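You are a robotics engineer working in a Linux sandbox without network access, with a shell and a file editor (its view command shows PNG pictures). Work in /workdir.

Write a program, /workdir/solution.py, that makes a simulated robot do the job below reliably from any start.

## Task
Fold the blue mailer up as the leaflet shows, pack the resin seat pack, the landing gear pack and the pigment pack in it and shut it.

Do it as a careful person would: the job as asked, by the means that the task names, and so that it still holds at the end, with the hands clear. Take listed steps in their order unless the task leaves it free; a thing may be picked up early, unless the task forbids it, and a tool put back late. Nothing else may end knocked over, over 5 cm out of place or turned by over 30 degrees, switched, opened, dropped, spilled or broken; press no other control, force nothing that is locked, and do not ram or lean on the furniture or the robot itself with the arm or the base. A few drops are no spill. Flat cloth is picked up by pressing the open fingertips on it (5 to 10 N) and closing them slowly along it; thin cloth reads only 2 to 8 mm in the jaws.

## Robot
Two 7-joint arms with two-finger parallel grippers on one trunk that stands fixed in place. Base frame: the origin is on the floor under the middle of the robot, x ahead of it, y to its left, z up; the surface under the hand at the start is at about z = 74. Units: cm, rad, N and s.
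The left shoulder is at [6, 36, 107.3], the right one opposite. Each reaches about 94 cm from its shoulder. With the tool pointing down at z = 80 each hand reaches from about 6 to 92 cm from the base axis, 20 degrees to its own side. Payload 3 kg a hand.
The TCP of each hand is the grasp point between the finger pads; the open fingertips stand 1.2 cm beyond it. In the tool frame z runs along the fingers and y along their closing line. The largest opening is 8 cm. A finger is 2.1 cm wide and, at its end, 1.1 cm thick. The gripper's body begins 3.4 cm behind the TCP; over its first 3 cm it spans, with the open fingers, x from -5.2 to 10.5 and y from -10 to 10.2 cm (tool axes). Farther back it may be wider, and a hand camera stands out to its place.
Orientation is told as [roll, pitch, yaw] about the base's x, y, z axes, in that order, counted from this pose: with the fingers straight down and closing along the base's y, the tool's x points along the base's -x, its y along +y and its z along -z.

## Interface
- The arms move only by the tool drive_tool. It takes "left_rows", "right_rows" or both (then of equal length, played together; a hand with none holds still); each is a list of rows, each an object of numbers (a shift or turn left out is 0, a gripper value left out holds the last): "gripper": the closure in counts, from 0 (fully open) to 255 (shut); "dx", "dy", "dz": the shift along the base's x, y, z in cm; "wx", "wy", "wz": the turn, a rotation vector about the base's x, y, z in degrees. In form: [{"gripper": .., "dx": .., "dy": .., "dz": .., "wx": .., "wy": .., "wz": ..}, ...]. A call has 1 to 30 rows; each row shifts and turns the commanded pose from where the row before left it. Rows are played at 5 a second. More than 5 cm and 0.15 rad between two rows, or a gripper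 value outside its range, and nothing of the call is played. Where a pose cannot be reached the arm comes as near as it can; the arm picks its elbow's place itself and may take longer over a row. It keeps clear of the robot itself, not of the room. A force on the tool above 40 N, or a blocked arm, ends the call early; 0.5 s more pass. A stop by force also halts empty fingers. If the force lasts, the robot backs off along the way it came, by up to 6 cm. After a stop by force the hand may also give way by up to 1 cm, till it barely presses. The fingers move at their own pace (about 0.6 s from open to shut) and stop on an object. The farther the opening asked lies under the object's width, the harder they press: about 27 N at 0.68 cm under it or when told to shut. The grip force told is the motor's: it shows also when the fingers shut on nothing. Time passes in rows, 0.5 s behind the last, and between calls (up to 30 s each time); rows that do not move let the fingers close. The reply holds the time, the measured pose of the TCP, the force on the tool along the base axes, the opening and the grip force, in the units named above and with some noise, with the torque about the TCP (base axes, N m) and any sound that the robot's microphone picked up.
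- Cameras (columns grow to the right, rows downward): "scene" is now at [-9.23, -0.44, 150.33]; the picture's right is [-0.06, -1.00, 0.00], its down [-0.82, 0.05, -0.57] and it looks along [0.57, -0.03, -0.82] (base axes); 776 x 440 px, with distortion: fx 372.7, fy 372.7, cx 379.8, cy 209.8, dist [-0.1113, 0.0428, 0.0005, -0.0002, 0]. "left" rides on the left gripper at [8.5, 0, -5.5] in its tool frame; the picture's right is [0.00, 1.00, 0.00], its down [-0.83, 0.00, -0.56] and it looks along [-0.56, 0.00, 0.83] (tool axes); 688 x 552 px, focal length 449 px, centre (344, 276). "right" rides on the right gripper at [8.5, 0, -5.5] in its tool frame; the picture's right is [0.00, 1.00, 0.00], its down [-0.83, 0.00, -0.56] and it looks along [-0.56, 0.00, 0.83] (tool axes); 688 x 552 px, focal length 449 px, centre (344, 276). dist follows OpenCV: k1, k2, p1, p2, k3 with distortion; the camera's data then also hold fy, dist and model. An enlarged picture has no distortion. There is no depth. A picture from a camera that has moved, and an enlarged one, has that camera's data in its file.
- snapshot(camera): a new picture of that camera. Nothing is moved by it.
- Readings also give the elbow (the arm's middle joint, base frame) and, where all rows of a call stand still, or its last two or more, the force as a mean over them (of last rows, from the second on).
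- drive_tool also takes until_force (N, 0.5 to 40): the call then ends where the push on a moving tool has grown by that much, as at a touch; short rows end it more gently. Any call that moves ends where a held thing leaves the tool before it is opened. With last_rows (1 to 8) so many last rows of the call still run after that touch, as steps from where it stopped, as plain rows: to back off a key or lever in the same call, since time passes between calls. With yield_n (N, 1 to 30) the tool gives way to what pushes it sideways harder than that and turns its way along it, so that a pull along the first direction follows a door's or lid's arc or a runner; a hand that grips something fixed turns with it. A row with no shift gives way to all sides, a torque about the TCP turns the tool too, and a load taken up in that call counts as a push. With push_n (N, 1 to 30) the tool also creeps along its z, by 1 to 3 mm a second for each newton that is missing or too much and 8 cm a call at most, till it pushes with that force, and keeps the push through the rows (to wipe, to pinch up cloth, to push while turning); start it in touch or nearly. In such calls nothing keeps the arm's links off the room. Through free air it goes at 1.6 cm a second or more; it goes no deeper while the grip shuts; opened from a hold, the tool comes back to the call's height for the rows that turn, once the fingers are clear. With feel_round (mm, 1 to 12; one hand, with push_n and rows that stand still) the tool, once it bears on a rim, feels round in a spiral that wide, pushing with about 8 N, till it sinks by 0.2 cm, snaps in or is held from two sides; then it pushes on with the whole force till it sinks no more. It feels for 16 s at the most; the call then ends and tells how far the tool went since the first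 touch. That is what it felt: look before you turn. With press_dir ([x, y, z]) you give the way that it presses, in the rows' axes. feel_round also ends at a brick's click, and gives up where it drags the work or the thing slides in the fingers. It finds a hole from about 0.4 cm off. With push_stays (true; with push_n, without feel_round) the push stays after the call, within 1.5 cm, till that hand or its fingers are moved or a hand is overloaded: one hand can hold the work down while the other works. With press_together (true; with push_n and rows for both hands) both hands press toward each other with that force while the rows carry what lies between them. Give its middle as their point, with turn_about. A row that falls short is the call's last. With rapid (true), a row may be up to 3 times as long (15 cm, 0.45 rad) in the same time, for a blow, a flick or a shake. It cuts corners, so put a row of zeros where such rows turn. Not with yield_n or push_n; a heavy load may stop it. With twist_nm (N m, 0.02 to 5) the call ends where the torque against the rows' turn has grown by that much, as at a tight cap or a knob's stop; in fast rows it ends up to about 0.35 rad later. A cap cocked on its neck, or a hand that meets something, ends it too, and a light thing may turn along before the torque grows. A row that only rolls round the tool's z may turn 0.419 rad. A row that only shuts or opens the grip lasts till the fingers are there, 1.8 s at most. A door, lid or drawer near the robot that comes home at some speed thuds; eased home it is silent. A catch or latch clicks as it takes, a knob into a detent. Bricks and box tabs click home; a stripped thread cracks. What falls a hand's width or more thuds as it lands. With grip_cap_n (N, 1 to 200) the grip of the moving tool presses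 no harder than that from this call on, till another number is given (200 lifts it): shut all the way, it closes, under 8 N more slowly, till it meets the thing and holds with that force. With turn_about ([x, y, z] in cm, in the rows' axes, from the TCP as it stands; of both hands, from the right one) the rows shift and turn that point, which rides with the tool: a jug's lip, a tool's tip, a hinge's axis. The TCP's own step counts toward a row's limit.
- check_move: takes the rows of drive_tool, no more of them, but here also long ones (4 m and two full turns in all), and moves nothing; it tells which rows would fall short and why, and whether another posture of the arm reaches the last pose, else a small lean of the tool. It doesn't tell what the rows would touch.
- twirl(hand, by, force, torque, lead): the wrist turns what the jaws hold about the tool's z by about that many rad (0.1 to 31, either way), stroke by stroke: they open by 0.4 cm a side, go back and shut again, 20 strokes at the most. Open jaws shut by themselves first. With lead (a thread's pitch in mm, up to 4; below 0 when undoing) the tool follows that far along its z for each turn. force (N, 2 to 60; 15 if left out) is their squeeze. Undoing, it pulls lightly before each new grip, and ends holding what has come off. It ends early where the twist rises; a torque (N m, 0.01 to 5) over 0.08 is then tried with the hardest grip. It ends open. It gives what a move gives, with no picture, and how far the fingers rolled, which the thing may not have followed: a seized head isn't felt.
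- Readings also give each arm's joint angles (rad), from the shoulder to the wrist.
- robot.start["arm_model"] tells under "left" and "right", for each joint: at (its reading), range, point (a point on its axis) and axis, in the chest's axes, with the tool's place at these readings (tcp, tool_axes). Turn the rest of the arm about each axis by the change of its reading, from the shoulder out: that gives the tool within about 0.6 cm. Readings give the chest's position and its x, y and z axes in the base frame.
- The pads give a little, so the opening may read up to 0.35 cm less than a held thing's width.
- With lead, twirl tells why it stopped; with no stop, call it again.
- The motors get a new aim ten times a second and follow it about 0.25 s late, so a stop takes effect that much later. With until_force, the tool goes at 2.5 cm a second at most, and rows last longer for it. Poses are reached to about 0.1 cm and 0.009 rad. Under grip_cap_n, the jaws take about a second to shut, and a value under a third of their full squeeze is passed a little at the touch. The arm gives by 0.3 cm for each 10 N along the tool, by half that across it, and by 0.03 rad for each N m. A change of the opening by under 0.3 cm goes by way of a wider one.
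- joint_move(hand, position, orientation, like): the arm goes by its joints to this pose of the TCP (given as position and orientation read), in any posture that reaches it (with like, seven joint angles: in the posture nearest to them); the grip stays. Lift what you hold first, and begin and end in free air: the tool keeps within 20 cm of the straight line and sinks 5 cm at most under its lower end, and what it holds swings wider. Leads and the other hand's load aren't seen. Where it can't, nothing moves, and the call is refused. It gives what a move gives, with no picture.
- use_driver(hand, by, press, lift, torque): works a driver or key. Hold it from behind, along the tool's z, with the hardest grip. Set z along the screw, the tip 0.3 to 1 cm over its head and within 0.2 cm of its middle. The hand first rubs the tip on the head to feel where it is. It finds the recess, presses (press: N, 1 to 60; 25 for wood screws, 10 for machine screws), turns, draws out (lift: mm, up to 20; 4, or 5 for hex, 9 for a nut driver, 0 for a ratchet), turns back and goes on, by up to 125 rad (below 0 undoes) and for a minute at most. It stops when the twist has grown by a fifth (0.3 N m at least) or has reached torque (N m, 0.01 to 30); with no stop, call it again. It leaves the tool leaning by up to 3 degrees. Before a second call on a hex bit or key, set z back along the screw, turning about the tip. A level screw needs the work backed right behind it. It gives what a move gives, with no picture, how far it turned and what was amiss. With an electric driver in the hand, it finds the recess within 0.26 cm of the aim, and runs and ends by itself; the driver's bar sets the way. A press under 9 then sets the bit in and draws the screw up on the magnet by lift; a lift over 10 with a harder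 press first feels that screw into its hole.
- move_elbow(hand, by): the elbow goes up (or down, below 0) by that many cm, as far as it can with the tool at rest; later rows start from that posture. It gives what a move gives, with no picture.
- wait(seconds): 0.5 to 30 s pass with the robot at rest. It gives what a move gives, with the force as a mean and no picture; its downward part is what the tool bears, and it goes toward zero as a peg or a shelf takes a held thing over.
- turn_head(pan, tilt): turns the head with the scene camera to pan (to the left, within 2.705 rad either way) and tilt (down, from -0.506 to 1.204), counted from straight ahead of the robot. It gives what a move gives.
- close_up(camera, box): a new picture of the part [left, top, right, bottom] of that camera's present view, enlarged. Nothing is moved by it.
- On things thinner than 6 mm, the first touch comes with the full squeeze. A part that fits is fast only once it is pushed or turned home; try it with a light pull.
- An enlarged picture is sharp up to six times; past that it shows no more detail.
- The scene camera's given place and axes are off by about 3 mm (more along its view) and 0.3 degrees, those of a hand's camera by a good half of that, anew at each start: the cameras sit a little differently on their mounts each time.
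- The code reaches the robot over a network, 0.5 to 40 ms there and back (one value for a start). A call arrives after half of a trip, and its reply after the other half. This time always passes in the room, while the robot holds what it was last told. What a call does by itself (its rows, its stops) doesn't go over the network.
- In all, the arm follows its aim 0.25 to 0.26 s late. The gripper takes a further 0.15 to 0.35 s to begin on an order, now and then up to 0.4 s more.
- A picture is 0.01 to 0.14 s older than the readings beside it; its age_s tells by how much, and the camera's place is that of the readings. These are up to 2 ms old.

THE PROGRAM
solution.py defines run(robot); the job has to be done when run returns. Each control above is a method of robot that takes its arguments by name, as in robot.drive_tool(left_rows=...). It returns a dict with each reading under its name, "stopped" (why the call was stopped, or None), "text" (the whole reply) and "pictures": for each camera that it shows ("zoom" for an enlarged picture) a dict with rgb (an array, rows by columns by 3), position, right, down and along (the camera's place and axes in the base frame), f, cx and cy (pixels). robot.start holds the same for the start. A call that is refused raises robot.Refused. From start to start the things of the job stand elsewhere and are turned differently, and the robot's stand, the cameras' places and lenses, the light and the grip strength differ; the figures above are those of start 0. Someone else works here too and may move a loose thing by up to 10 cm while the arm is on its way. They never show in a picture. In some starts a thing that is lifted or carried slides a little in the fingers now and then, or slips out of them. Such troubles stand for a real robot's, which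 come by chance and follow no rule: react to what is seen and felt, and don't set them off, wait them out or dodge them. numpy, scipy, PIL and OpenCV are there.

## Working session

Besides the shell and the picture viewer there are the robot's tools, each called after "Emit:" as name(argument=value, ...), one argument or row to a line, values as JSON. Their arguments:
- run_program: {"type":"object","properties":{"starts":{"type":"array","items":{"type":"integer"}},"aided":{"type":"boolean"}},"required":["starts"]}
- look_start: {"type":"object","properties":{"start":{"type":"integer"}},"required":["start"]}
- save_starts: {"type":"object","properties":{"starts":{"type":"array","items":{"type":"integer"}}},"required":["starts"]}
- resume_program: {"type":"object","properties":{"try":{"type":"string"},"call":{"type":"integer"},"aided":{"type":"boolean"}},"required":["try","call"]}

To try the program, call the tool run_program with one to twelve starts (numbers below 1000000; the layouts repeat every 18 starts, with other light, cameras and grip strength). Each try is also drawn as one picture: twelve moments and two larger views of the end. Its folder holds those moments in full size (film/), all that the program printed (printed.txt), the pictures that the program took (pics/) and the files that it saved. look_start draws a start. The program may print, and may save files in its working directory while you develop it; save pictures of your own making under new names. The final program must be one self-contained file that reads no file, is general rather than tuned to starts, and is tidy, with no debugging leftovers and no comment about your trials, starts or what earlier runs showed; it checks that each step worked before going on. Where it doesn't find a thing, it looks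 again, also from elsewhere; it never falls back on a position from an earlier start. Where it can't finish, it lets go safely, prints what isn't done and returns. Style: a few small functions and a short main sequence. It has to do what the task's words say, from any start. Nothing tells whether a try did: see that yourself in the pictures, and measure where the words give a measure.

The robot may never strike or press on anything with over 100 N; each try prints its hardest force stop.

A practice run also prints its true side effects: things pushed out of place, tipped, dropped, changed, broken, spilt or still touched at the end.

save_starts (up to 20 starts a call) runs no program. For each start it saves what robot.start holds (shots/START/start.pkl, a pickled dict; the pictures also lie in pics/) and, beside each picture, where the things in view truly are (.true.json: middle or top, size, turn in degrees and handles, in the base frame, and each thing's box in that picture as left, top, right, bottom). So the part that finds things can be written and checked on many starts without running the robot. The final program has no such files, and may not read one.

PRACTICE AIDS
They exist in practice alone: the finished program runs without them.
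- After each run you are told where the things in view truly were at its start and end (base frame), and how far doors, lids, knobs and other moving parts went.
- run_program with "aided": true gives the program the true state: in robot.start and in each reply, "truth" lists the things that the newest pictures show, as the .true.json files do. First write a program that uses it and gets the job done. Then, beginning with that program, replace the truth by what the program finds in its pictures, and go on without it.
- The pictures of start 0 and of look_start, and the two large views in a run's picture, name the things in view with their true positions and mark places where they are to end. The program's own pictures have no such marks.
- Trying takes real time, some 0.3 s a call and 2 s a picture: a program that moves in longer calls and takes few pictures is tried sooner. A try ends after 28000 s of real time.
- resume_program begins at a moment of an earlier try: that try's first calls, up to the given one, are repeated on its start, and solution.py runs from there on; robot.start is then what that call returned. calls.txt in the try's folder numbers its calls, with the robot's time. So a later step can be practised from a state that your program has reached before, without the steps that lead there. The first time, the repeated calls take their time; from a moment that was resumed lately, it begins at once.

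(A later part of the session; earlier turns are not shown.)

```bash
cd /workdir; ls dev old; cat dev/core.py
```

```text
dev:
c1.py
c2.py
c3.py
c4.py
c5.py
c6.py
chk.py
core.py
dbg.py
dry.py
e1.py
e2.py
e3.py
e4.py
e5.py
e6.py
e7.py
fold.py
geo.py
kin.py
lib.py
lid.py
m1.py
m2.py
m3.py
m4.py
m5.py
m6.py
m7.py
m8.py
m9.py
mk.sh
q.py
s.py
see.py
states.py
t.py
top.py
view.py

old:
core.py
dbg.py
dry.py
fold.py
lid.py
m9.py
import re
from collections import namedtuple

import cv2
import numpy as np
from scipy.ndimage import distance_transform_edt, map_coordinates
from scipy.optimize import least_squares, minimize
from scipy.spatial.transform import Rotation

TABLE = 74.0
SIDE = {"left": 1, "right": -1}
OTHER = {"left": "right", "right": "left"}
DOWN = np.diag([-1.0, 1.0, -1.0])
PARK = {"left": (48, 52, TABLE + 30, 0, 0, 0), "right": (46, -30, TABLE + 32, 0, 0, 0)}

Pack = namedtuple("Pack", "name hue spread length width place")
PACKS = (Pack("resin seat pack", 52, 14, 6.6, 4.0, 4.7), Pack("landing gear pack", 358, 16, 7.2, 3.6, 0),
         Pack("pigment pack", 150, 35, 6.0, 4.2, -4.7))
PACK_HEIGHT, TRAY = 1.6, 0.4


class Failed(Exception):
    """A step did not work."""


# ---------------------------------------------------------------- poses
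# A pose is [x, y, z, lean toward x, lean toward y, yaw], in cm and degrees.

def vec(*values):
    return np.array(values, float)


def turn_z(degrees):
    return Rotation.from_euler("z", degrees, degrees=True).as_matrix()


def axes(pose):
    lean = Rotation.from_rotvec([-pose[4], pose[3], 0], degrees=True).as_matrix()
    return lean @ turn_z(pose[5]) @ DOWN


def pose_of(point, lean=(0, 0), yaw=0, tip=(0, 0, 1.2)):
    """The pose that puts the tool's point `tip` at `point`."""
    pose = vec(*point, *lean, yaw)
    pose[:3] -= axes(pose) @ tip
    return pose


def pose_from(position, turn):
    up = turn.apply([0, 0, 1])
    lean = up[:2] / np.sinc(np.arccos(min(up[2], 1)) / np.pi)
    spin = Rotation.from_rotvec([lean[1], -lean[0], 0]) * turn
    return vec(*position, *np.degrees(lean), spin.as_rotvec(degrees=True)[2])


def closure(opening):
    return float(np.clip(255 * (1 - opening / 8), 0, 255))


class Frame:
    """A level frame on the table; with side -1 it is mirrored left to right."""

    def __init__(self, x, y, yaw, side=1):
        self.place, self.origin, self.yaw, self.side = vec(x, y, yaw), vec(x, y, TABLE), yaw, side
        self.axes = turn_z(yaw) @ np.diag([1, side, 1])

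    def mirrored(self, hand):
        return Frame(*self.place, SIDE[hand])

    def near(self, other, shift, turn):
        return np.all(np.abs(self.place - other.place) < (*shift, turn))

    def points(self, local):
        return self.origin + np.asarray(local) @ self.axes.T

    def local(self, point):
        return (point - self.origin) @ self.axes

    def pose(self, point, lean=(0, 0), yaw=0, tip=(0, 0, 1.2)):
        return pose_of(self.points(point), self.axes[:2, :2] @ lean,
                       self.yaw + self.side * yaw, vec(*tip) * [1, self.side, 1])

    def turned(self, pose, degrees, pivot):
        """The pose turned by a rotation vector about a point, both in this frame."""
        turn = self.axes @ Rotation.from_rotvec(degrees, degrees=True).as_matrix() @ self.axes.T
        pivot = self.points(pivot)
        return pose_from(pivot + turn @ (pose[:3] - pivot), Rotation.from_matrix(turn @ axes(pose) @ DOWN))

    def pitched(self, pose, degrees, x, z):
        """The pose turned about the frame's cross line through (x, z), its top toward +x."""
        return self.turned(pose, (0, degrees, 0), (x, 0, z))


def raised(pose, height):
    return pose + [0, 0, height, 0, 0, 0]


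def backed(pose, distance):
    return pose - [*axes(pose)[:, 2] * distance, 0, 0, 0]


# ---------------------------------------------------------------- arms

class Arms:
    """Drives the hands through absolute poses and keeps the latest readings."""

    def __init__(self, robot):
        self.robot, self.reading, self.clicks = robot, robot.start, 0
        self.aim = {hand: self.pose(hand) for hand in SIDE}

    def call(self, name, **arguments):
        reply = getattr(self.robot, name)(**arguments)
        if "left_position" in reply:
            self.reading = reply
        self.clicks += "click" in str(reply.get("heard"))
        return reply

    def pose(self, hand):
        return pose_from(self.reading[hand + "_position"],
                         Rotation.from_euler("xyz", self.reading[hand + "_orientation"]))

    def force(self, hand):
        return vec(*self.reading[hand + "_force"])

    def width(self, hand):
        return self.reading[hand + "_width"]

    def move(self, paths, step=4.0, opening=None, still=0, touch=False, **options):
        """Play a list of poses (or one pose) for each hand; tells whether the move was stopped."""
        paths = {hand: np.vstack([self.aim[hand], path]) for hand, path in paths.items()}
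        legs = np.abs([np.diff(path, axis=0) for path in paths.values()])
        turns = np.linalg.norm(legs[..., 3:5], axis=2) + legs[..., 5]
        sizes = np.maximum(np.linalg.norm(legs[..., :3], axis=2) / step, turns / min(8.4, 5 * step)).max(axis=0)
        times = np.concatenate([[0]] + [leg + np.arange(1, count + 1) / count for leg, count
                                        in enumerate(np.maximum(1, np.ceil(sizes - 1e-6)))])
        if sizes[-1] * step > 1.5 < step:
            times = np.insert(times, -1, times[-1] - vec(0.4, 0.1) * (times[-1] - times[-2]))
        times = np.append(times, [times[-1]] * still)
        dense = {hand: np.column_stack([np.interp(times, np.arange(len(path)), column) for column in path.T])
                 for hand, path in paths.items()}
        widths = [None] * len(times)
        if opening is not None:
            widths = np.interp(times, np.linspace(0, times[-1], np.size(opening)), np.ravel(opening))
        for first in range(0, len(times) - 1, 30):
            parts = {hand: poses[first:first + 31] for hand, poses in dense.items()}
            rows = {hand + "_rows": self.rows(poses, widths[first:]) for hand, poses in parts.items()}
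            stopped = self.call("drive_tool", **rows, **options)["stopped"]
            self.aim.update({hand: poses[-1] for hand, poses in parts.items()})
            if stopped:
                resting = {hand: self.aim[hand] for hand in SIDE if hand not in paths}
                self.aim = {hand: self.pose(hand) for hand in SIDE}
                slipped = re.search(r"row (\d+).*left the tool", stopped)
                if not (touch or slipped):
                    raise Failed("a move was stopped: " + stopped)
                if resting:
                    self.move(resting, step=0.3)
                if not slipped:
                    return True
                done = first + int(slipped[1])
                return self.move({hand: poses[done:] for hand, poses in dense.items()}, step,
                                 None if opening is None else widths[done - 1:], touch=touch, **options)
        for hand in paths:
            miss = self.pose(hand) - self.aim[hand]
            if np.linalg.norm(miss[:3]) > 1.6 or np.linalg.norm(miss[3:]) > 7:
                self.aim[hand] = self.pose(hand)
                raise Failed("the %s hand fell short of its pose %s" % (hand, miss.round(1)))
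        return False

    @staticmethod
    def rows(poses, openings):
        rows = []
        for before, after, opening in zip(poses, poses[1:], openings[1:]):
            turn = Rotation.from_matrix(axes(after) @ axes(before).T).as_rotvec(degrees=True)
            rows.append(dict(zip(("dx", "dy", "dz", "wx", "wy", "wz"), map(float, [*(after - before)[:3], *turn]))))
            if opening is not None:
                rows[-1]["gripper"] = closure(opening)
        return rows

    def go(self, hand, *poses, **options):
        return self.move({hand: np.array(poses)}, **options)

    def grip(self, hand, opening, **options):
        self.go(hand, self.aim[hand], opening=opening, **options)

    def rise(self, hand, height):
        if self.aim[hand][2] < TABLE + height:
            self.go(hand, raised(self.aim[hand], TABLE + height - self.aim[hand][2]))

    def fly(self, hand, *poses, height=14, opening=None):
        """Go to the first pose by way of free air above it, then on through the others."""
        over = (raised(pose, max(0, TABLE + height - pose[2])) for pose in (self.aim[hand], poses[0]))
        self.go(hand, *over, *poses, opening=opening)

    def park(self, hand):
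        """Take the hand out of the way and unwind its arm to the posture that it began in."""
        if np.allclose(self.aim[hand], PARK[hand], atol=1):
            return
        self.fly(hand, vec(*PARK[hand]), height=24 if hand == "left" else 16)
        self.call("joint_move", hand=hand, position=list(PARK[hand][:3]), orientation=[0, 0, 0],
                  like=list(self.robot.start[hand + "_joint angles"]))
        self.aim[hand] = self.pose(hand)

    def clear(self):
        for hand in SIDE:
            self.park(hand)

    def pinch(self, hand, thing, least, most, **options):
        self.grip(hand, 0, still=2, touch=True, **options)
        if not least < self.width(hand) < most:
            raise Failed("the %s hand did not catch %s" % (hand, thing))

    def bear(self, hand, newtons):
        """From near a touch, press down with about this force and keep it."""
        self.go(hand, self.aim[hand], still=2)
        for _ in range(14):
            force = self.force(hand)[2]
            if abs(newtons - force) < 0.12 * newtons + 0.7:
                return
            drop, step = (np.clip(0.033 * (newtons - force), -0.5, 0.5), 0.25) if force > 1.5 else (0.25, 0.09)
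            self.go(hand, raised(self.aim[hand], -drop), step=step, still=2, touch=True)
        raise Failed("the %s hand found nothing to bear on" % hand)

    def wait(self, seconds):
        self.call("wait", seconds=seconds)
```

```bash
cd /workdir; cat dev/see.py
```

```text
# ---------------------------------------------------------------- the mailer's shape
# Its frame lies under the middle of the base: x runs toward the lid, y to the left.

BACK, END, MID = 5.15, 9.8, 0.15        # the creases round the base, and half the card's thickness
WALL, LID, FLAP, WING = 5.8, 9.9, 5.15, 8.7


def polar(degrees, along, across=0.0):
    """The point that lies `along` a panel turned by so many degrees, and `across` behind it."""
    c, s = np.cos(np.radians(degrees)), np.sin(np.radians(degrees))
    return along * c + across * s, along * s - across * c


def flat_face(half):
    return vec(*[(x, y, 2 * MID) for x, y in half], *[(x, -y, 2 * MID) for x, y in half[::-1]])


def block(length, width, height):
    square = vec((-1, -1), (1, -1), (1, 1), (-1, 1)) * (length / 2, width / 2)
    low, high = (np.column_stack([square, [z] * 4]) for z in (0, height))
    return [low, high] + [vec(low[k - 1], low[k], high[k], high[k - 1]) for k in range(4)]


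def lid_face(angle):
    face = flat_face([(5.15, 9.45), (5.4, 13.7), (5.8, 14.1), (9.1, 14.1), (10.6, 11.6), (10.75, 9.5), (11.25, 9.2),
                      (11.65, 10.2), (13.1, 11.9), (15.3, 13.55), (18.4, 13.55), (20.1, 8.75), (20.85, 8.75),
                      (20.85, 8.3), (24, 8.3), (25.3, 7.7), (26, 6.2)])
    x, z = polar(angle, face[:, 0] - BACK, -MID)
    return np.column_stack([BACK + x, face[:, 1], MID + z])


FRONT = flat_face([(-5.15, 9.45), (-5.4, 13.7), (-5.8, 14.1), (-9.1, 14.1), (-10.6, 11.6), (-10.75, 9.5), (-10.95, 9.5)])
LEFT = flat_face([(0, 5.3), (15.65, 5.3), (15.8, 4.85), (16.35, 4.85), (21.8, 4.55), (21.8, 0.9), (22.1, 0.8)])[:, [1, 0, 2]]
RIGHT = LEFT * (1, -1, 1)
SHELL = block(10.6, 19.9, 6.1)
BLANK = [FRONT, LEFT, RIGHT, lid_face(0)]


# ---------------------------------------------------------------- seeing

class View:
    """A picture with its camera; `error` is the shift and the turn of the camera on its mount."""

    def __init__(self, picture, error=(0,) * 6):
        self.place, self.error = vec(*picture["position"]), vec(*error)
        self.axes = vec(picture["right"], picture["down"], picture["along"])
        self.focal, self.centre = picture["f"], vec(picture["cx"], picture["cy"]) - 0.5
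        rgb = cv2.GaussianBlur(picture["rgb"].astype(np.float32), (0, 0), 0.8)
        self.rgb = rgb / np.median(rgb[rgb[..., 0] >= np.percentile(rgb[..., 0], 70)], axis=0)
        red, _, blue = cv2.split(self.rgb)
        self.blue = blue - red > 0.2 * (blue + red) + 0.02
        self.rim = np.where(self.blue, 0.5 - distance_transform_edt(self.blue), distance_transform_edt(~self.blue) - 0.5)

    def local(self, points):
        turn = Rotation.from_rotvec(self.error[3:], degrees=True).as_matrix()
        return (points - self.place) @ self.axes.T @ turn + self.error[:3]

    def project(self, points):
        local = self.local(points)
        return self.centre + self.focal * local[..., :2] / np.maximum(local[..., 2:], 1)

    def sample(self, image, points, outside=0.0):
        pixels = np.moveaxis(self.project(points), -1, 0)[::-1]
        return map_coordinates(image.astype(np.float32), pixels, order=1, cval=outside)

    def gaps(self, points):
        """How far outside the blue the points appear, in cm."""
        return self.sample(self.rim, points, 99) * self.local(points)[..., 2] / self.focal

    def on_plane(self, pixel, height):
        ray = vec(*(pixel - self.centre) / self.focal, 1) @ self.axes
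        return self.place + ray * (TABLE + height - self.place[2]) / ray[2]

    def cover(self, box, faces):
        mask = np.zeros(self.blue.shape, np.uint8)
        for face in faces:
            cv2.fillPoly(mask, [np.rint(self.project(box.points(face))).astype(np.int32)], 1)
        return mask

    def outline(self, box, faces, behind=()):
        """Points on those edges of the faces that should show against the table."""
        points = np.vstack([np.linspace(a, b, 1 + int(np.linalg.norm(b - a) / 0.4), endpoint=False)
                            for face in faces for a, b in zip(face, np.roll(face, 1, axis=0))])
        inner = cv2.erode(self.cover(box, [*faces, *behind]), np.ones((3, 3), np.uint8))
        return points[self.sample(inner, box.points(points), 1) < 0.9]

    def agreement(self, box, faces, behind=()):
        gaps = self.gaps(box.points(self.outline(box, faces, behind)))
        return np.sum(np.abs(gaps) < 0.3) / max(len(gaps), 30)

    def fit(self, box, faces, behind=()):
        for scale in (0.6, 0.15):
            points = self.outline(box, faces, behind)
            if len(points) > 30:
                box = Frame(*least_squares(lambda place: self.gaps(Frame(*place).points(points)), box.place,
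                                           loss="cauchy", f_scale=scale, x_scale=(1, 1, 4)).x)
        return box

    def search(self, box, faces, shift, turn):
        """The place near the given one where the outline of the faces runs best along the rim of the blue."""
        points = self.outline(box, faces)[::3]
        shifts = np.mgrid[-shift:shift + 0.1, -shift:shift + 0.1, :1].reshape(3, -1, 1).transpose(1, 2, 0)
        yaws = box.yaw + np.arange(-turn, turn + 1, 4)
        costs = [np.minimum(np.abs(self.gaps(Frame(*box.place[:2], yaw).points(points) + shifts)), 1.2).sum(axis=1)
                 for yaw in yaws]
        best_yaw, best_shift = np.unravel_index(np.argmin(costs), np.shape(costs))
        return Frame(*(box.origin + shifts[best_shift, 0])[:2], yaws[best_yaw])

    def pack(self, pack, edge):
        """The frame under a pack, from the hull of its colour, or None."""
        hue, strength, value = cv2.split(cv2.cvtColor(self.rgb, cv2.COLOR_RGB2HSV))
        mask = (np.abs((hue - pack.hue + 180) % 360 - 180) < pack.spread) & (strength > 0.38) & (value > 0.15)
        mask = cv2.morphologyEx(mask.astype(np.uint8), cv2.MORPH_CLOSE, np.ones((5, 5), np.uint8))
        hulls = [cv2.convexHull(blob)[:, 0].astype(np.float32)
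                 for blob in cv2.findContours(mask, cv2.RETR_EXTERNAL, cv2.CHAIN_APPROX_SIMPLE)[0]]
        hulls = [hull for hull in hulls if self.on_plane(hull.mean(axis=0), 1)[0] > edge and cv2.contourArea(hull) > 60]
        if not hulls:
            return None
        hull, corners = max(hulls, key=cv2.contourArea), np.vstack(block(pack.length, pack.width, PACK_HEIGHT)[:2])

        def misfit(place):
            shape = cv2.convexHull(self.project(Frame(*place).points(corners + (0, 0, TRAY))).astype(np.float32))
            common = cv2.intersectConvexConvex(shape, hull)[0]
            return 1 - common / (cv2.contourArea(shape) + cv2.contourArea(hull) - common)

        first = min((vec(*self.on_plane(hull.mean(axis=0), 1.2)[:2], yaw) for yaw in range(-90, 90, 10)), key=misfit)
        best = minimize(misfit, first, method="Nelder-Mead",
                        options={"initial_simplex": first + vec((0, 0, 0), (0.5, 0, 0), (0, 0.5, 0), (0, 0, 5))})
        return Frame(*best.x[:2], (best.x[2] + 90) % 180 - 90) if best.fun < 0.45 else None


class Eyes:
    """Keeps track of the mailer with the head camera, which it first sets right against a hand's camera."""

    def __init__(self, arms):
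        self.arms, self.error, self.box, self.view = arms, np.zeros(6), None, None
        arms.call("turn_head", pan=0.08, tilt=0.87)
        self.find(BLANK)
        self.calibrate()
        self.edge = self.table_edge()

    def look(self):
        camera = self.arms.robot.start["pictures"]["scene"]
        centre, half = vec(camera["cx"], camera["cy"]), camera["f"] * vec(0.56, 0.32)
        window = [int(value) for value in (*centre - half, *centre + half)]
        return View(self.arms.call("close_up", camera="scene", box=window)["pictures"]["zoom"], self.error)

    def through(self, hand):
        return View(self.arms.call("snapshot", camera=hand)["pictures"][hand])

    def views(self, hand):
        """Pictures of the table: from the head, with the hands out of the way, then from a hand at several places."""
        self.arms.clear()
        yield self.look()
        for x, y in ((44, 22), (56, 22), (50, 4)):
            self.arms.fly(hand, pose_of((x, y * SIDE[hand], TABLE + 32), (15, 0)))
            view = self.through(hand)
            self.arms.clear()
            yield view

    def find(self, faces, lid=None):
        """The mailer's frame, from the faces that lie firm; `lid` is about the angle at which its lid stands."""
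        behind = [] if lid is None else [lid_face(lid)]
        for self.view in self.views("left"):
            near = self.box or Frame(54, 14, 0)
            for shift, turn in ((0, 0), (12, 32), (22, 88))[0 if self.box else 2:]:
                box = self.view.fit(self.view.search(near, faces + behind, shift, turn), faces, behind)
                share = self.view.agreement(box, faces, behind); log('find', shift, box.place, '%.2f' % share, vs_truth(box))
                if share > 0.6:
                    self.box = box
                    return box
        raise Failed("the mailer is not seen in the shape that it should have")

    def lid_angle(self):
        angle = max(range(0, 100, 2), key=lambda angle: self.view.agreement(self.box, [lid_face(angle)], [LEFT, RIGHT])); log('lid angle', angle)
        return angle

    def calibrate(self):
        """See the blank through the left hand's camera from two sides, and solve for both cameras' errors."""
        views = []
        for yaw in (-80, 70):
            self.arms.fly("left", pose_of((max(self.box.place[0] + 2, 48), self.box.place[1], TABLE + 28), yaw=yaw))
            views.append(self.through("left"))
        box = self.find(BLANK)
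        views.append(self.view)
        outlines = [view.outline(box, BLANK) for view in views]

        def gaps(values):
            views[0].error = views[1].error = values[3:9]
            views[2].error = values[9:]
            return np.concatenate([view.gaps(Frame(*values[:3]).points(points)) for view, points in zip(views, outlines)]
                                  + [0.25 * values[3:]])

        values = vec(*box.place, *np.zeros(12))
        for scale in (0.6, 0.12):
            values = least_squares(gaps, values, loss="cauchy", f_scale=scale).x
        self.box, self.error = Frame(*values[:3]), values[9:]; log('cal', values[3:], vs_truth(self.box), ['%.2f' % v.agreement(self.box, BLANK) for v in views])

    def table_edge(self):
        """The x at which the table's top ends in front."""
        grid = np.mgrid[22:60:0.1, -15:35:0.5, TABLE:TABLE + 1].squeeze().transpose(1, 2, 0)
        light = np.median(np.log(self.view.sample(self.view.rgb[..., 2], grid) + 0.05), axis=1)
        rise = light[6:] - light[:-6]
        lit = light[6:] > np.median(light[-60:]) - 0.5
        edge = grid[3 + np.argmax(rise * lit), 0, 0]; log('edge', edge)
        return edge
```

```bash
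cd /workdir; cat dev/fold.py; cat dev/lid.py
```

```text
# ---------------------------------------------------------------- folding
# The box's frame lies under the middle of its base: x runs toward the lid, y to the left.

BACK, END, MID = 5.15, 9.8, 0.15        # the creases round the base, and half the card's thickness


def span(first, last, step=10):
    return np.linspace(first, last, 2 + int(abs(last - first) / step))


def polar(degrees, along, across=0.0):
    """The point that lies `along` a panel turned by so many degrees, and `across` behind it."""
    c, s = np.cos(np.radians(degrees)), np.sin(np.radians(degrees))
    return along * c + across * s, along * s - across * c


def wall_grip(box, hand, angle, y=6.8):
    pose = box.mirrored(hand).pose((-BACK, y, 2.6), lean=(0, 22), yaw=-90)
    return box.pitched(pose, angle - 90, -BACK, MID)


def wall_hold(box, hand, angle):
    """The grip on the front wall that leaves the most room for the other hand."""
    pose = box.mirrored(hand).pose((-BACK, 5.7, 4.4), lean=(0, 41), yaw=-90)
    return box.pitched(pose, angle - 90, -BACK, MID)


def hold_front(arms, box, hand, angle):
    arms.fly(hand, wall_hold(box, hand, angle), opening=4)
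    arms.grip(hand, 0, grip_cap_n=200)
    arms.bear(hand, 15)


def let_go(arms, hand, opening=4, height=14):
    arms.grip(hand, opening, touch=True)
    arms.rise(hand, height)


def fold_front_wall(arms, box):
    def under(angle):
        reach, depth = np.interp(angle, [55, 60, 150], [5.8, 5.0, 4.4]), np.interp(angle, [0, 25, 55, 60], [2.4, 1.4, 0.7, 0])
        x, z = polar(angle, reach, MID)
        lean = np.interp(angle, [90, 130, 160], [-35, -30, -25]), np.interp(angle, [0, 50, 130], [0, -10, -24])
        return box.pose((-BACK - x, np.interp(angle, [30, 95, 135], [-4, -6, -7.8]), MID + z), lean, 90, tip=(0, 4, 1.2 - depth))

    low = raised(under(0), -1)
    arms.fly("right", low - [2.5, 0, 0, 0, 0, 0], opening=8, height=9)
    arms.go("right", low, step=1)
    arms.fly("left", box.pose((0.5, 3.5, 1.0), lean=(20, 17)), opening=0, height=16)
    arms.bear("left", 29); show(arms, 'held')
    arms.go("right", *map(under, span(0, 148, 5)), step=1)
    press_on(arms, "right", map(under, range(152, 166, 4)), 10); show(arms, 'front over')
    arms.go("right", *map(under, span(148, 60)), step=1); show(arms, 'front back')
    arms.go("left", arms.aim["left"] + [1, 1, 1.5, 0, 0, 0], arms.aim["left"] + [3, 12, 4, 0, 0, 0])
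    arms.park("left")
    arms.park("right")


def fold_front_ear(arms, box, hand):
    def behind(angle):
        y, x = polar(angle, 3.3, 1.2)
        pose = box.mirrored(hand).pose((x - BACK, 9.45 + y, 2.6), (0, 22), -90, tip=(0, 3.05, 1.2))
        return box.pitched(pose, -6, -BACK, MID)

    arms.fly(hand, behind(-45), opening=5, height=9)
    arms.go(hand, *map(behind, span(-45, 150, 15)), step=1.2); show(arms, 'ear150')
    arms.go(hand, wall_grip(box, hand, 84), step=1)
    arms.grip(hand, 0)
    arms.wait(4); show(arms, 'ear pinched')


def raise_lid(arms, box):
    """Rock the blank over the table's edge, slip a finger under the flap and lift."""
    def under(angle, y=6.8):
        x, z = polar(angle, 17.6)
        return box.pose((BACK + x, y, MID + z), (9, 37), 66, tip=(0.9, 0, 1.2))

    arms.fly("right", box.pose((-6.1, -3, 0.9), yaw=90), opening=6.6)
    arms.bear("right", 26)
    held = arms.aim["right"]
    arms.fly("left", under(8, 11), opening=0); show(arms, 'held')
    arms.go("right", box.pitched(raised(held, 0.65), -14, -6, 0), step=1); show(arms, 'rocked')
    arms.go("left", under(8), step=1.5); show(arms, 'under')
    arms.go("right", held, step=1); show(arms, 'down')
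    arms.go("left", *map(under, span(8, 90)), step=2); arms.wait(6); show(arms, 'lid up')
    arms.go("left", *map(under, span(90, 33)), under(33, 14), step=2); show(arms, 'lid rest')
    arms.rise("left", 24)
    arms.rise("right", 6)


def press_on(arms, hand, path, seconds):
    """Follow the poses till the card pushes back hard, stay, and tell how many were taken."""
    for count, pose in enumerate(path, 1):
        arms.go(hand, pose, step=0.4, still=3, touch=True); log(count, arms.force(hand))
        if np.linalg.norm(arms.force(hand)) > 12:
            break
    arms.wait(seconds)
    return count


def hold_side(arms, box, hand):
    arms.fly(hand, box.mirrored(hand).pose((0, 19.3, 1.6), (0, 18), -90), opening=6.4, height=10)
    arms.bear(hand, 28)


def fold_back_wall(arms, box):
    def behind(angle, reach=19.0):
        reach, depth = (20.85, 2) if angle < 80 else (reach, 0)
        x, z = polar(angle, reach, MID)
        return box.pose((BACK + x, 0, MID + z), (np.interp(angle, [60, 120], [0, 22]), 6), tip=(0.9, 0, 1.2 - depth))

    arms.fly("left", behind(35) + [2, 0, 0, 0, 0, 0], opening=0, height=22); show(arms, 'behind')
    arms.go("left", *map(behind, span(35, 132)), step=2); show(arms, 'back132')
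    arms.go("left", behind(132, 4.8), step=2); show(arms, 'slid')
    press_on(arms, "left", [behind(angle, 4.8) for angle in range(138, 164, 4)], 15); show(arms, 'pressed')
    arms.go("left", *[behind(angle, 4.8) for angle in span(135, 112)], behind(112, 19), *map(behind, span(112, 70)), step=1.5); show(arms, 'back rest')
    arms.rise("left", 24)
    arms.go("left", box.pose((9, 26, 23)))


def back_ear_pose(box, hand, angle, opening):
    """The outer finger behind the ear; the hand swings round the lid's wing as the ear turns."""
    keys = [-15, 20, 50, 80, 100, 125, 170]
    y, x = polar(angle, np.interp(angle, [-15, 100, 140], [4.2, 3.9, 3.6]), np.interp(angle, [-15, 20, 170], [2.5, 1.3, 1.0]))
    lean = np.interp(angle, [-15, 80], [-1, -12]), np.interp(angle, keys, [61, 58, 55, 51, 36, 22, 15])
    yaw = np.interp(angle, keys, [-52, -46, -40, -34, -15, -3, 0])
    give = np.interp(angle, [110, 170], [0, 1.6 if hand == "left" else 0.2])
    point = BACK - x + give, 9.45 + y, np.interp(angle, [80, 140], [3.7, 3.1])
    return box.mirrored(hand).pose(point, lean, yaw, tip=(0, opening / 2 + 0.55, 1.2))


def fold_back_ear(arms, box, hand):
    angles = span(-15, 170, 15)
    openings = np.interp(angles, [110, 170], [8, 1])
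    path = [back_ear_pose(box, hand, *step) for step in zip(angles, openings)]
    aside = path[0] + [0.5, 6 * SIDE[hand], 2.5, 0, 0, 0]
    arms.fly(hand, raised(aside, 4), opening=8)
    arms.go(hand, aside, path[0], step=1.2); show(arms, 'be start')
    arms.go(hand, *path[1:], step=1.2, opening=openings); show(arms, 'be170')
    arms.wait(8)
    arms.go(hand, *path[-2:5:-1], step=1.5, opening=openings[:5:-1])
    arms.go(hand, path[6] + [-1, 7 * SIDE[hand], 3, 0, 0, 0]); show(arms, 'be out')


def stand_lid(arms, box, hand):
    """Push the lid from behind till the back wall stands upright."""
    def behind(angle, y=6.8):
        x, z = polar(angle, 18, 1.25)
        return box.mirrored(hand).pose((BACK + x, y, MID + z), (0, 40), 70)

    arms.fly(hand, behind(52, 16), opening=0, height=22)
    arms.go(hand, *map(behind, span(52, 96)), step=2.5); show(arms, 'lid pushed')
    arms.go(hand, behind(80), behind(80, 16), step=2); show(arms, 'lid stands')


def raise_side(arms, box, hand):
    side, holder = box.mirrored(hand), OTHER[hand]

    def under(angle):
        reach, depth = (12.0, 1.6) if angle < 46 else (10.4, 0)
        y, z = polar(angle, reach, MID)
        return side.pose((-2.8, END + y, MID + z), (0, 44), 90, tip=(0.9, 0, 1.2 - depth))

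    held = arms.aim[holder]
    eased = raised(held, 0.5)
    arms.fly(hand, under(14) + [0, 4.5 * SIDE[hand], 0, 0, 0, 0], height=6, opening=0)
    arms.go(holder, eased, side.turned(eased, (8, 0, 0), (0, -22 if hand == "left" else -12, 0)), step=1.5); show(arms, 'lifted')
    arms.go(hand, under(14), step=1.5)
    arms.go(holder, eased, held, step=0.8); show(arms, 'down')
    arms.go(hand, *map(under, span(14, 87)), step=1.2); show(arms, 'side87')
    arms.go(hand, straddle(side, 10.3, 10.2, 0, 20, 1.1), step=1.5); show(arms, 'turned')


def straddle(side, y, z, opening, lean, back=0):
    return side.pose((-0.9, y, z), (0, lean), tip=(0, -opening / 2 - back, 1.2))


def roll_side(arms, box, hand):
    side = box.mirrored(hand)
    over = [straddle(side, 9.7 + y, 6.15 + z, 4.4, 18, 1.1) for y, z in (polar(angle, 4.1) for angle in (110, 135, 160))]
    down = [straddle(side, y, z, 4.4, lean) for y, z, lean in ((6.5, 6.2, 15), (6.5, 4.5, 6), (6.5, 3, 0), (6.6, 1.8, 0))]
    arms.go(hand, straddle(side, 10.3, 10.2, 4.4, 20, 1.1), step=0.5, opening=(0, 4.4), touch=True)
    arms.go(hand, *over, *down, step=0.7); show(arms, 'rolled')
    arms.go(hand, side.pose((-0.9, 9.4, 1.9)), step=0.15, opening=(4.4, 1), touch=True, grip_cap_n=200)
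    arms.grip(hand, 0, still=3, touch=True); show(arms, 'pinch')
    arms.grip(hand, 0, still=3, touch=True, grip_cap_n=7)
    arms.bear(hand, 22); show(arms, 'borne')
    let_go(arms, hand, 3); show(arms, 'shut')


# ---------------------------------------------------------------- the lid

LID_HINGE, LID_TOP, LID, FLAP, WING, PALM = 5.95, 15.85, 9.9, 5.15, 8.7, (0, 0, -3.74)


def flap_pose(box, tilt, ahead, up, lean=0, tip=(0, 0, 1.2)):
    pose = box.pitched(box.pose((BACK - ahead, 4, LID_TOP + up), yaw=-90, tip=tip), -lean, BACK, LID_TOP)
    return box.pitched(pose, tilt, BACK, MID)


def fold_flap(arms, box, tilt):
    """Start the flap's crease between the fingers, buckle it under the palm and pinch it against the lid."""
    def palm(*place):
        return flap_pose(box, tilt, *place, tip=PALM)

    arms.fly("left", palm(0, FLAP + 6), palm(0, FLAP + 0.3), opening=5, height=28); show(arms, 'over flap')
    arms.grip("left", 0, grip_cap_n=200)
    arms.go("left", *(palm(0, FLAP, lean) for lean in span(0, 32)), step=1); show(arms, 'flap bent')
    arms.grip("left", 8, touch=True); show(arms, 'opened')
    arms.go("left", palm(2.4, 4.0), palm(2.4, 0.7), palm(2.4, 0.7, 28), step=0.8); show(arms, 'palm leant')
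    arms.wait(4)
    arms.go("left", palm(2.4, 0.7), palm(2.4, 10), step=2); show(arms, 'flap free')


def wing_pose(box, hand, tilt, ahead, out, opening):
    """The front finger's tip so far ahead of the lid and out from the wing's crease."""
    pose = box.mirrored(hand).pose((BACK - ahead, WING + out, 10.8), (0, 72), 90, tip=(0, opening / 2, 1.2))
    return box.pitched(pose, tilt, BACK, MID)


def fold_wing(arms, box, hand, tilt):
    """Push the wing round with shut fingers, then pinch it against the lid."""
    def at(*place):
        return wing_pose(box, hand, tilt, *place)

    arms.fly(hand, at(-3.2, 8, 0), at(-3.2, 3.2, 0), opening=0, height=26); show(arms, 'behind wing')
    arms.go(hand, at(0.5, 3.4, 0), at(2.4, 2.2, 0), at(2.7, 0.3, 0), step=1); show(arms, 'wing 90')
    arms.go(hand, at(2.7, 0.3, 4.2), step=0.4, opening=(0, 4.2), touch=True)
    arms.go(hand, at(2.3, -2.6, 4.2), step=1); show(arms, 'wing 135')
    arms.go(hand, at(0.8, -3.1, 1), step=0.15, opening=(4.2, 1), touch=True)
    arms.grip(hand, 0, touch=True); arms.wait(3); show(arms, 'wing pinched')
    arms.grip(hand, 5, touch=True)
    arms.go(hand, at(3.4, -1, 5), at(3.4, 5, 5), step=1.5); show(arms, 'wing free')


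def hold_wall(arms, box):
    arms.fly("left", box.pose((-3.2, 9.45, 4), (-10, 0)), opening=3, height=12)
    arms.grip("left", 0, grip_cap_n=200)
    arms.bear("left", 12)


def lid_pose(box, angle):
    """The rear fingertip behind the lid, the front one on the flap; at last it rocks off the flap."""
    keys = [-7, 15, 40, 58, 66, 76, 82, 90]
    x, z = polar(90 + angle, LID - np.interp(angle, keys, [3.4, 3.6, 4.1, 4.6, 4.6, 4.5, 4.0, 4.0]), MID)
    point = BACK + np.interp(angle, [-7, 5], [0.7, 0]) + x, 0, LID_HINGE + z
    return box.pose(point, (np.interp(angle, keys, [31, 12, -3, -9, -14, -5, 4, 6]), 0), -90, tip=(0, 2.2, 1.2))


def shut_lid(arms, box):
    """Take the corner of lid and flap between the fingertips, steer the flap in behind the front wall and press."""
    first = lid_pose(box, -7)
    arms.fly("left", raised(backed(first, 4), 2.2), opening=4.4, height=24); show(arms, 'over corner')
    arms.go("left", first, step=0.6); show(arms, 'on corner')
    for a, b in ((-7, 15), (15, 40), (40, 58), (58, 66), (66, 76), (76, 87)):
        arms.go("left", *(lid_pose(box, angle) for angle in span(a, b, 4)), step=0.5); show(arms, 'lid %d' % b)
    arms.bear("left", 10); show(arms, 'lid pressed')
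    arms.wait(10)
    arms.go("left", raised(arms.aim["left"], 3), step=0.5); show(arms, 'lifted')
```

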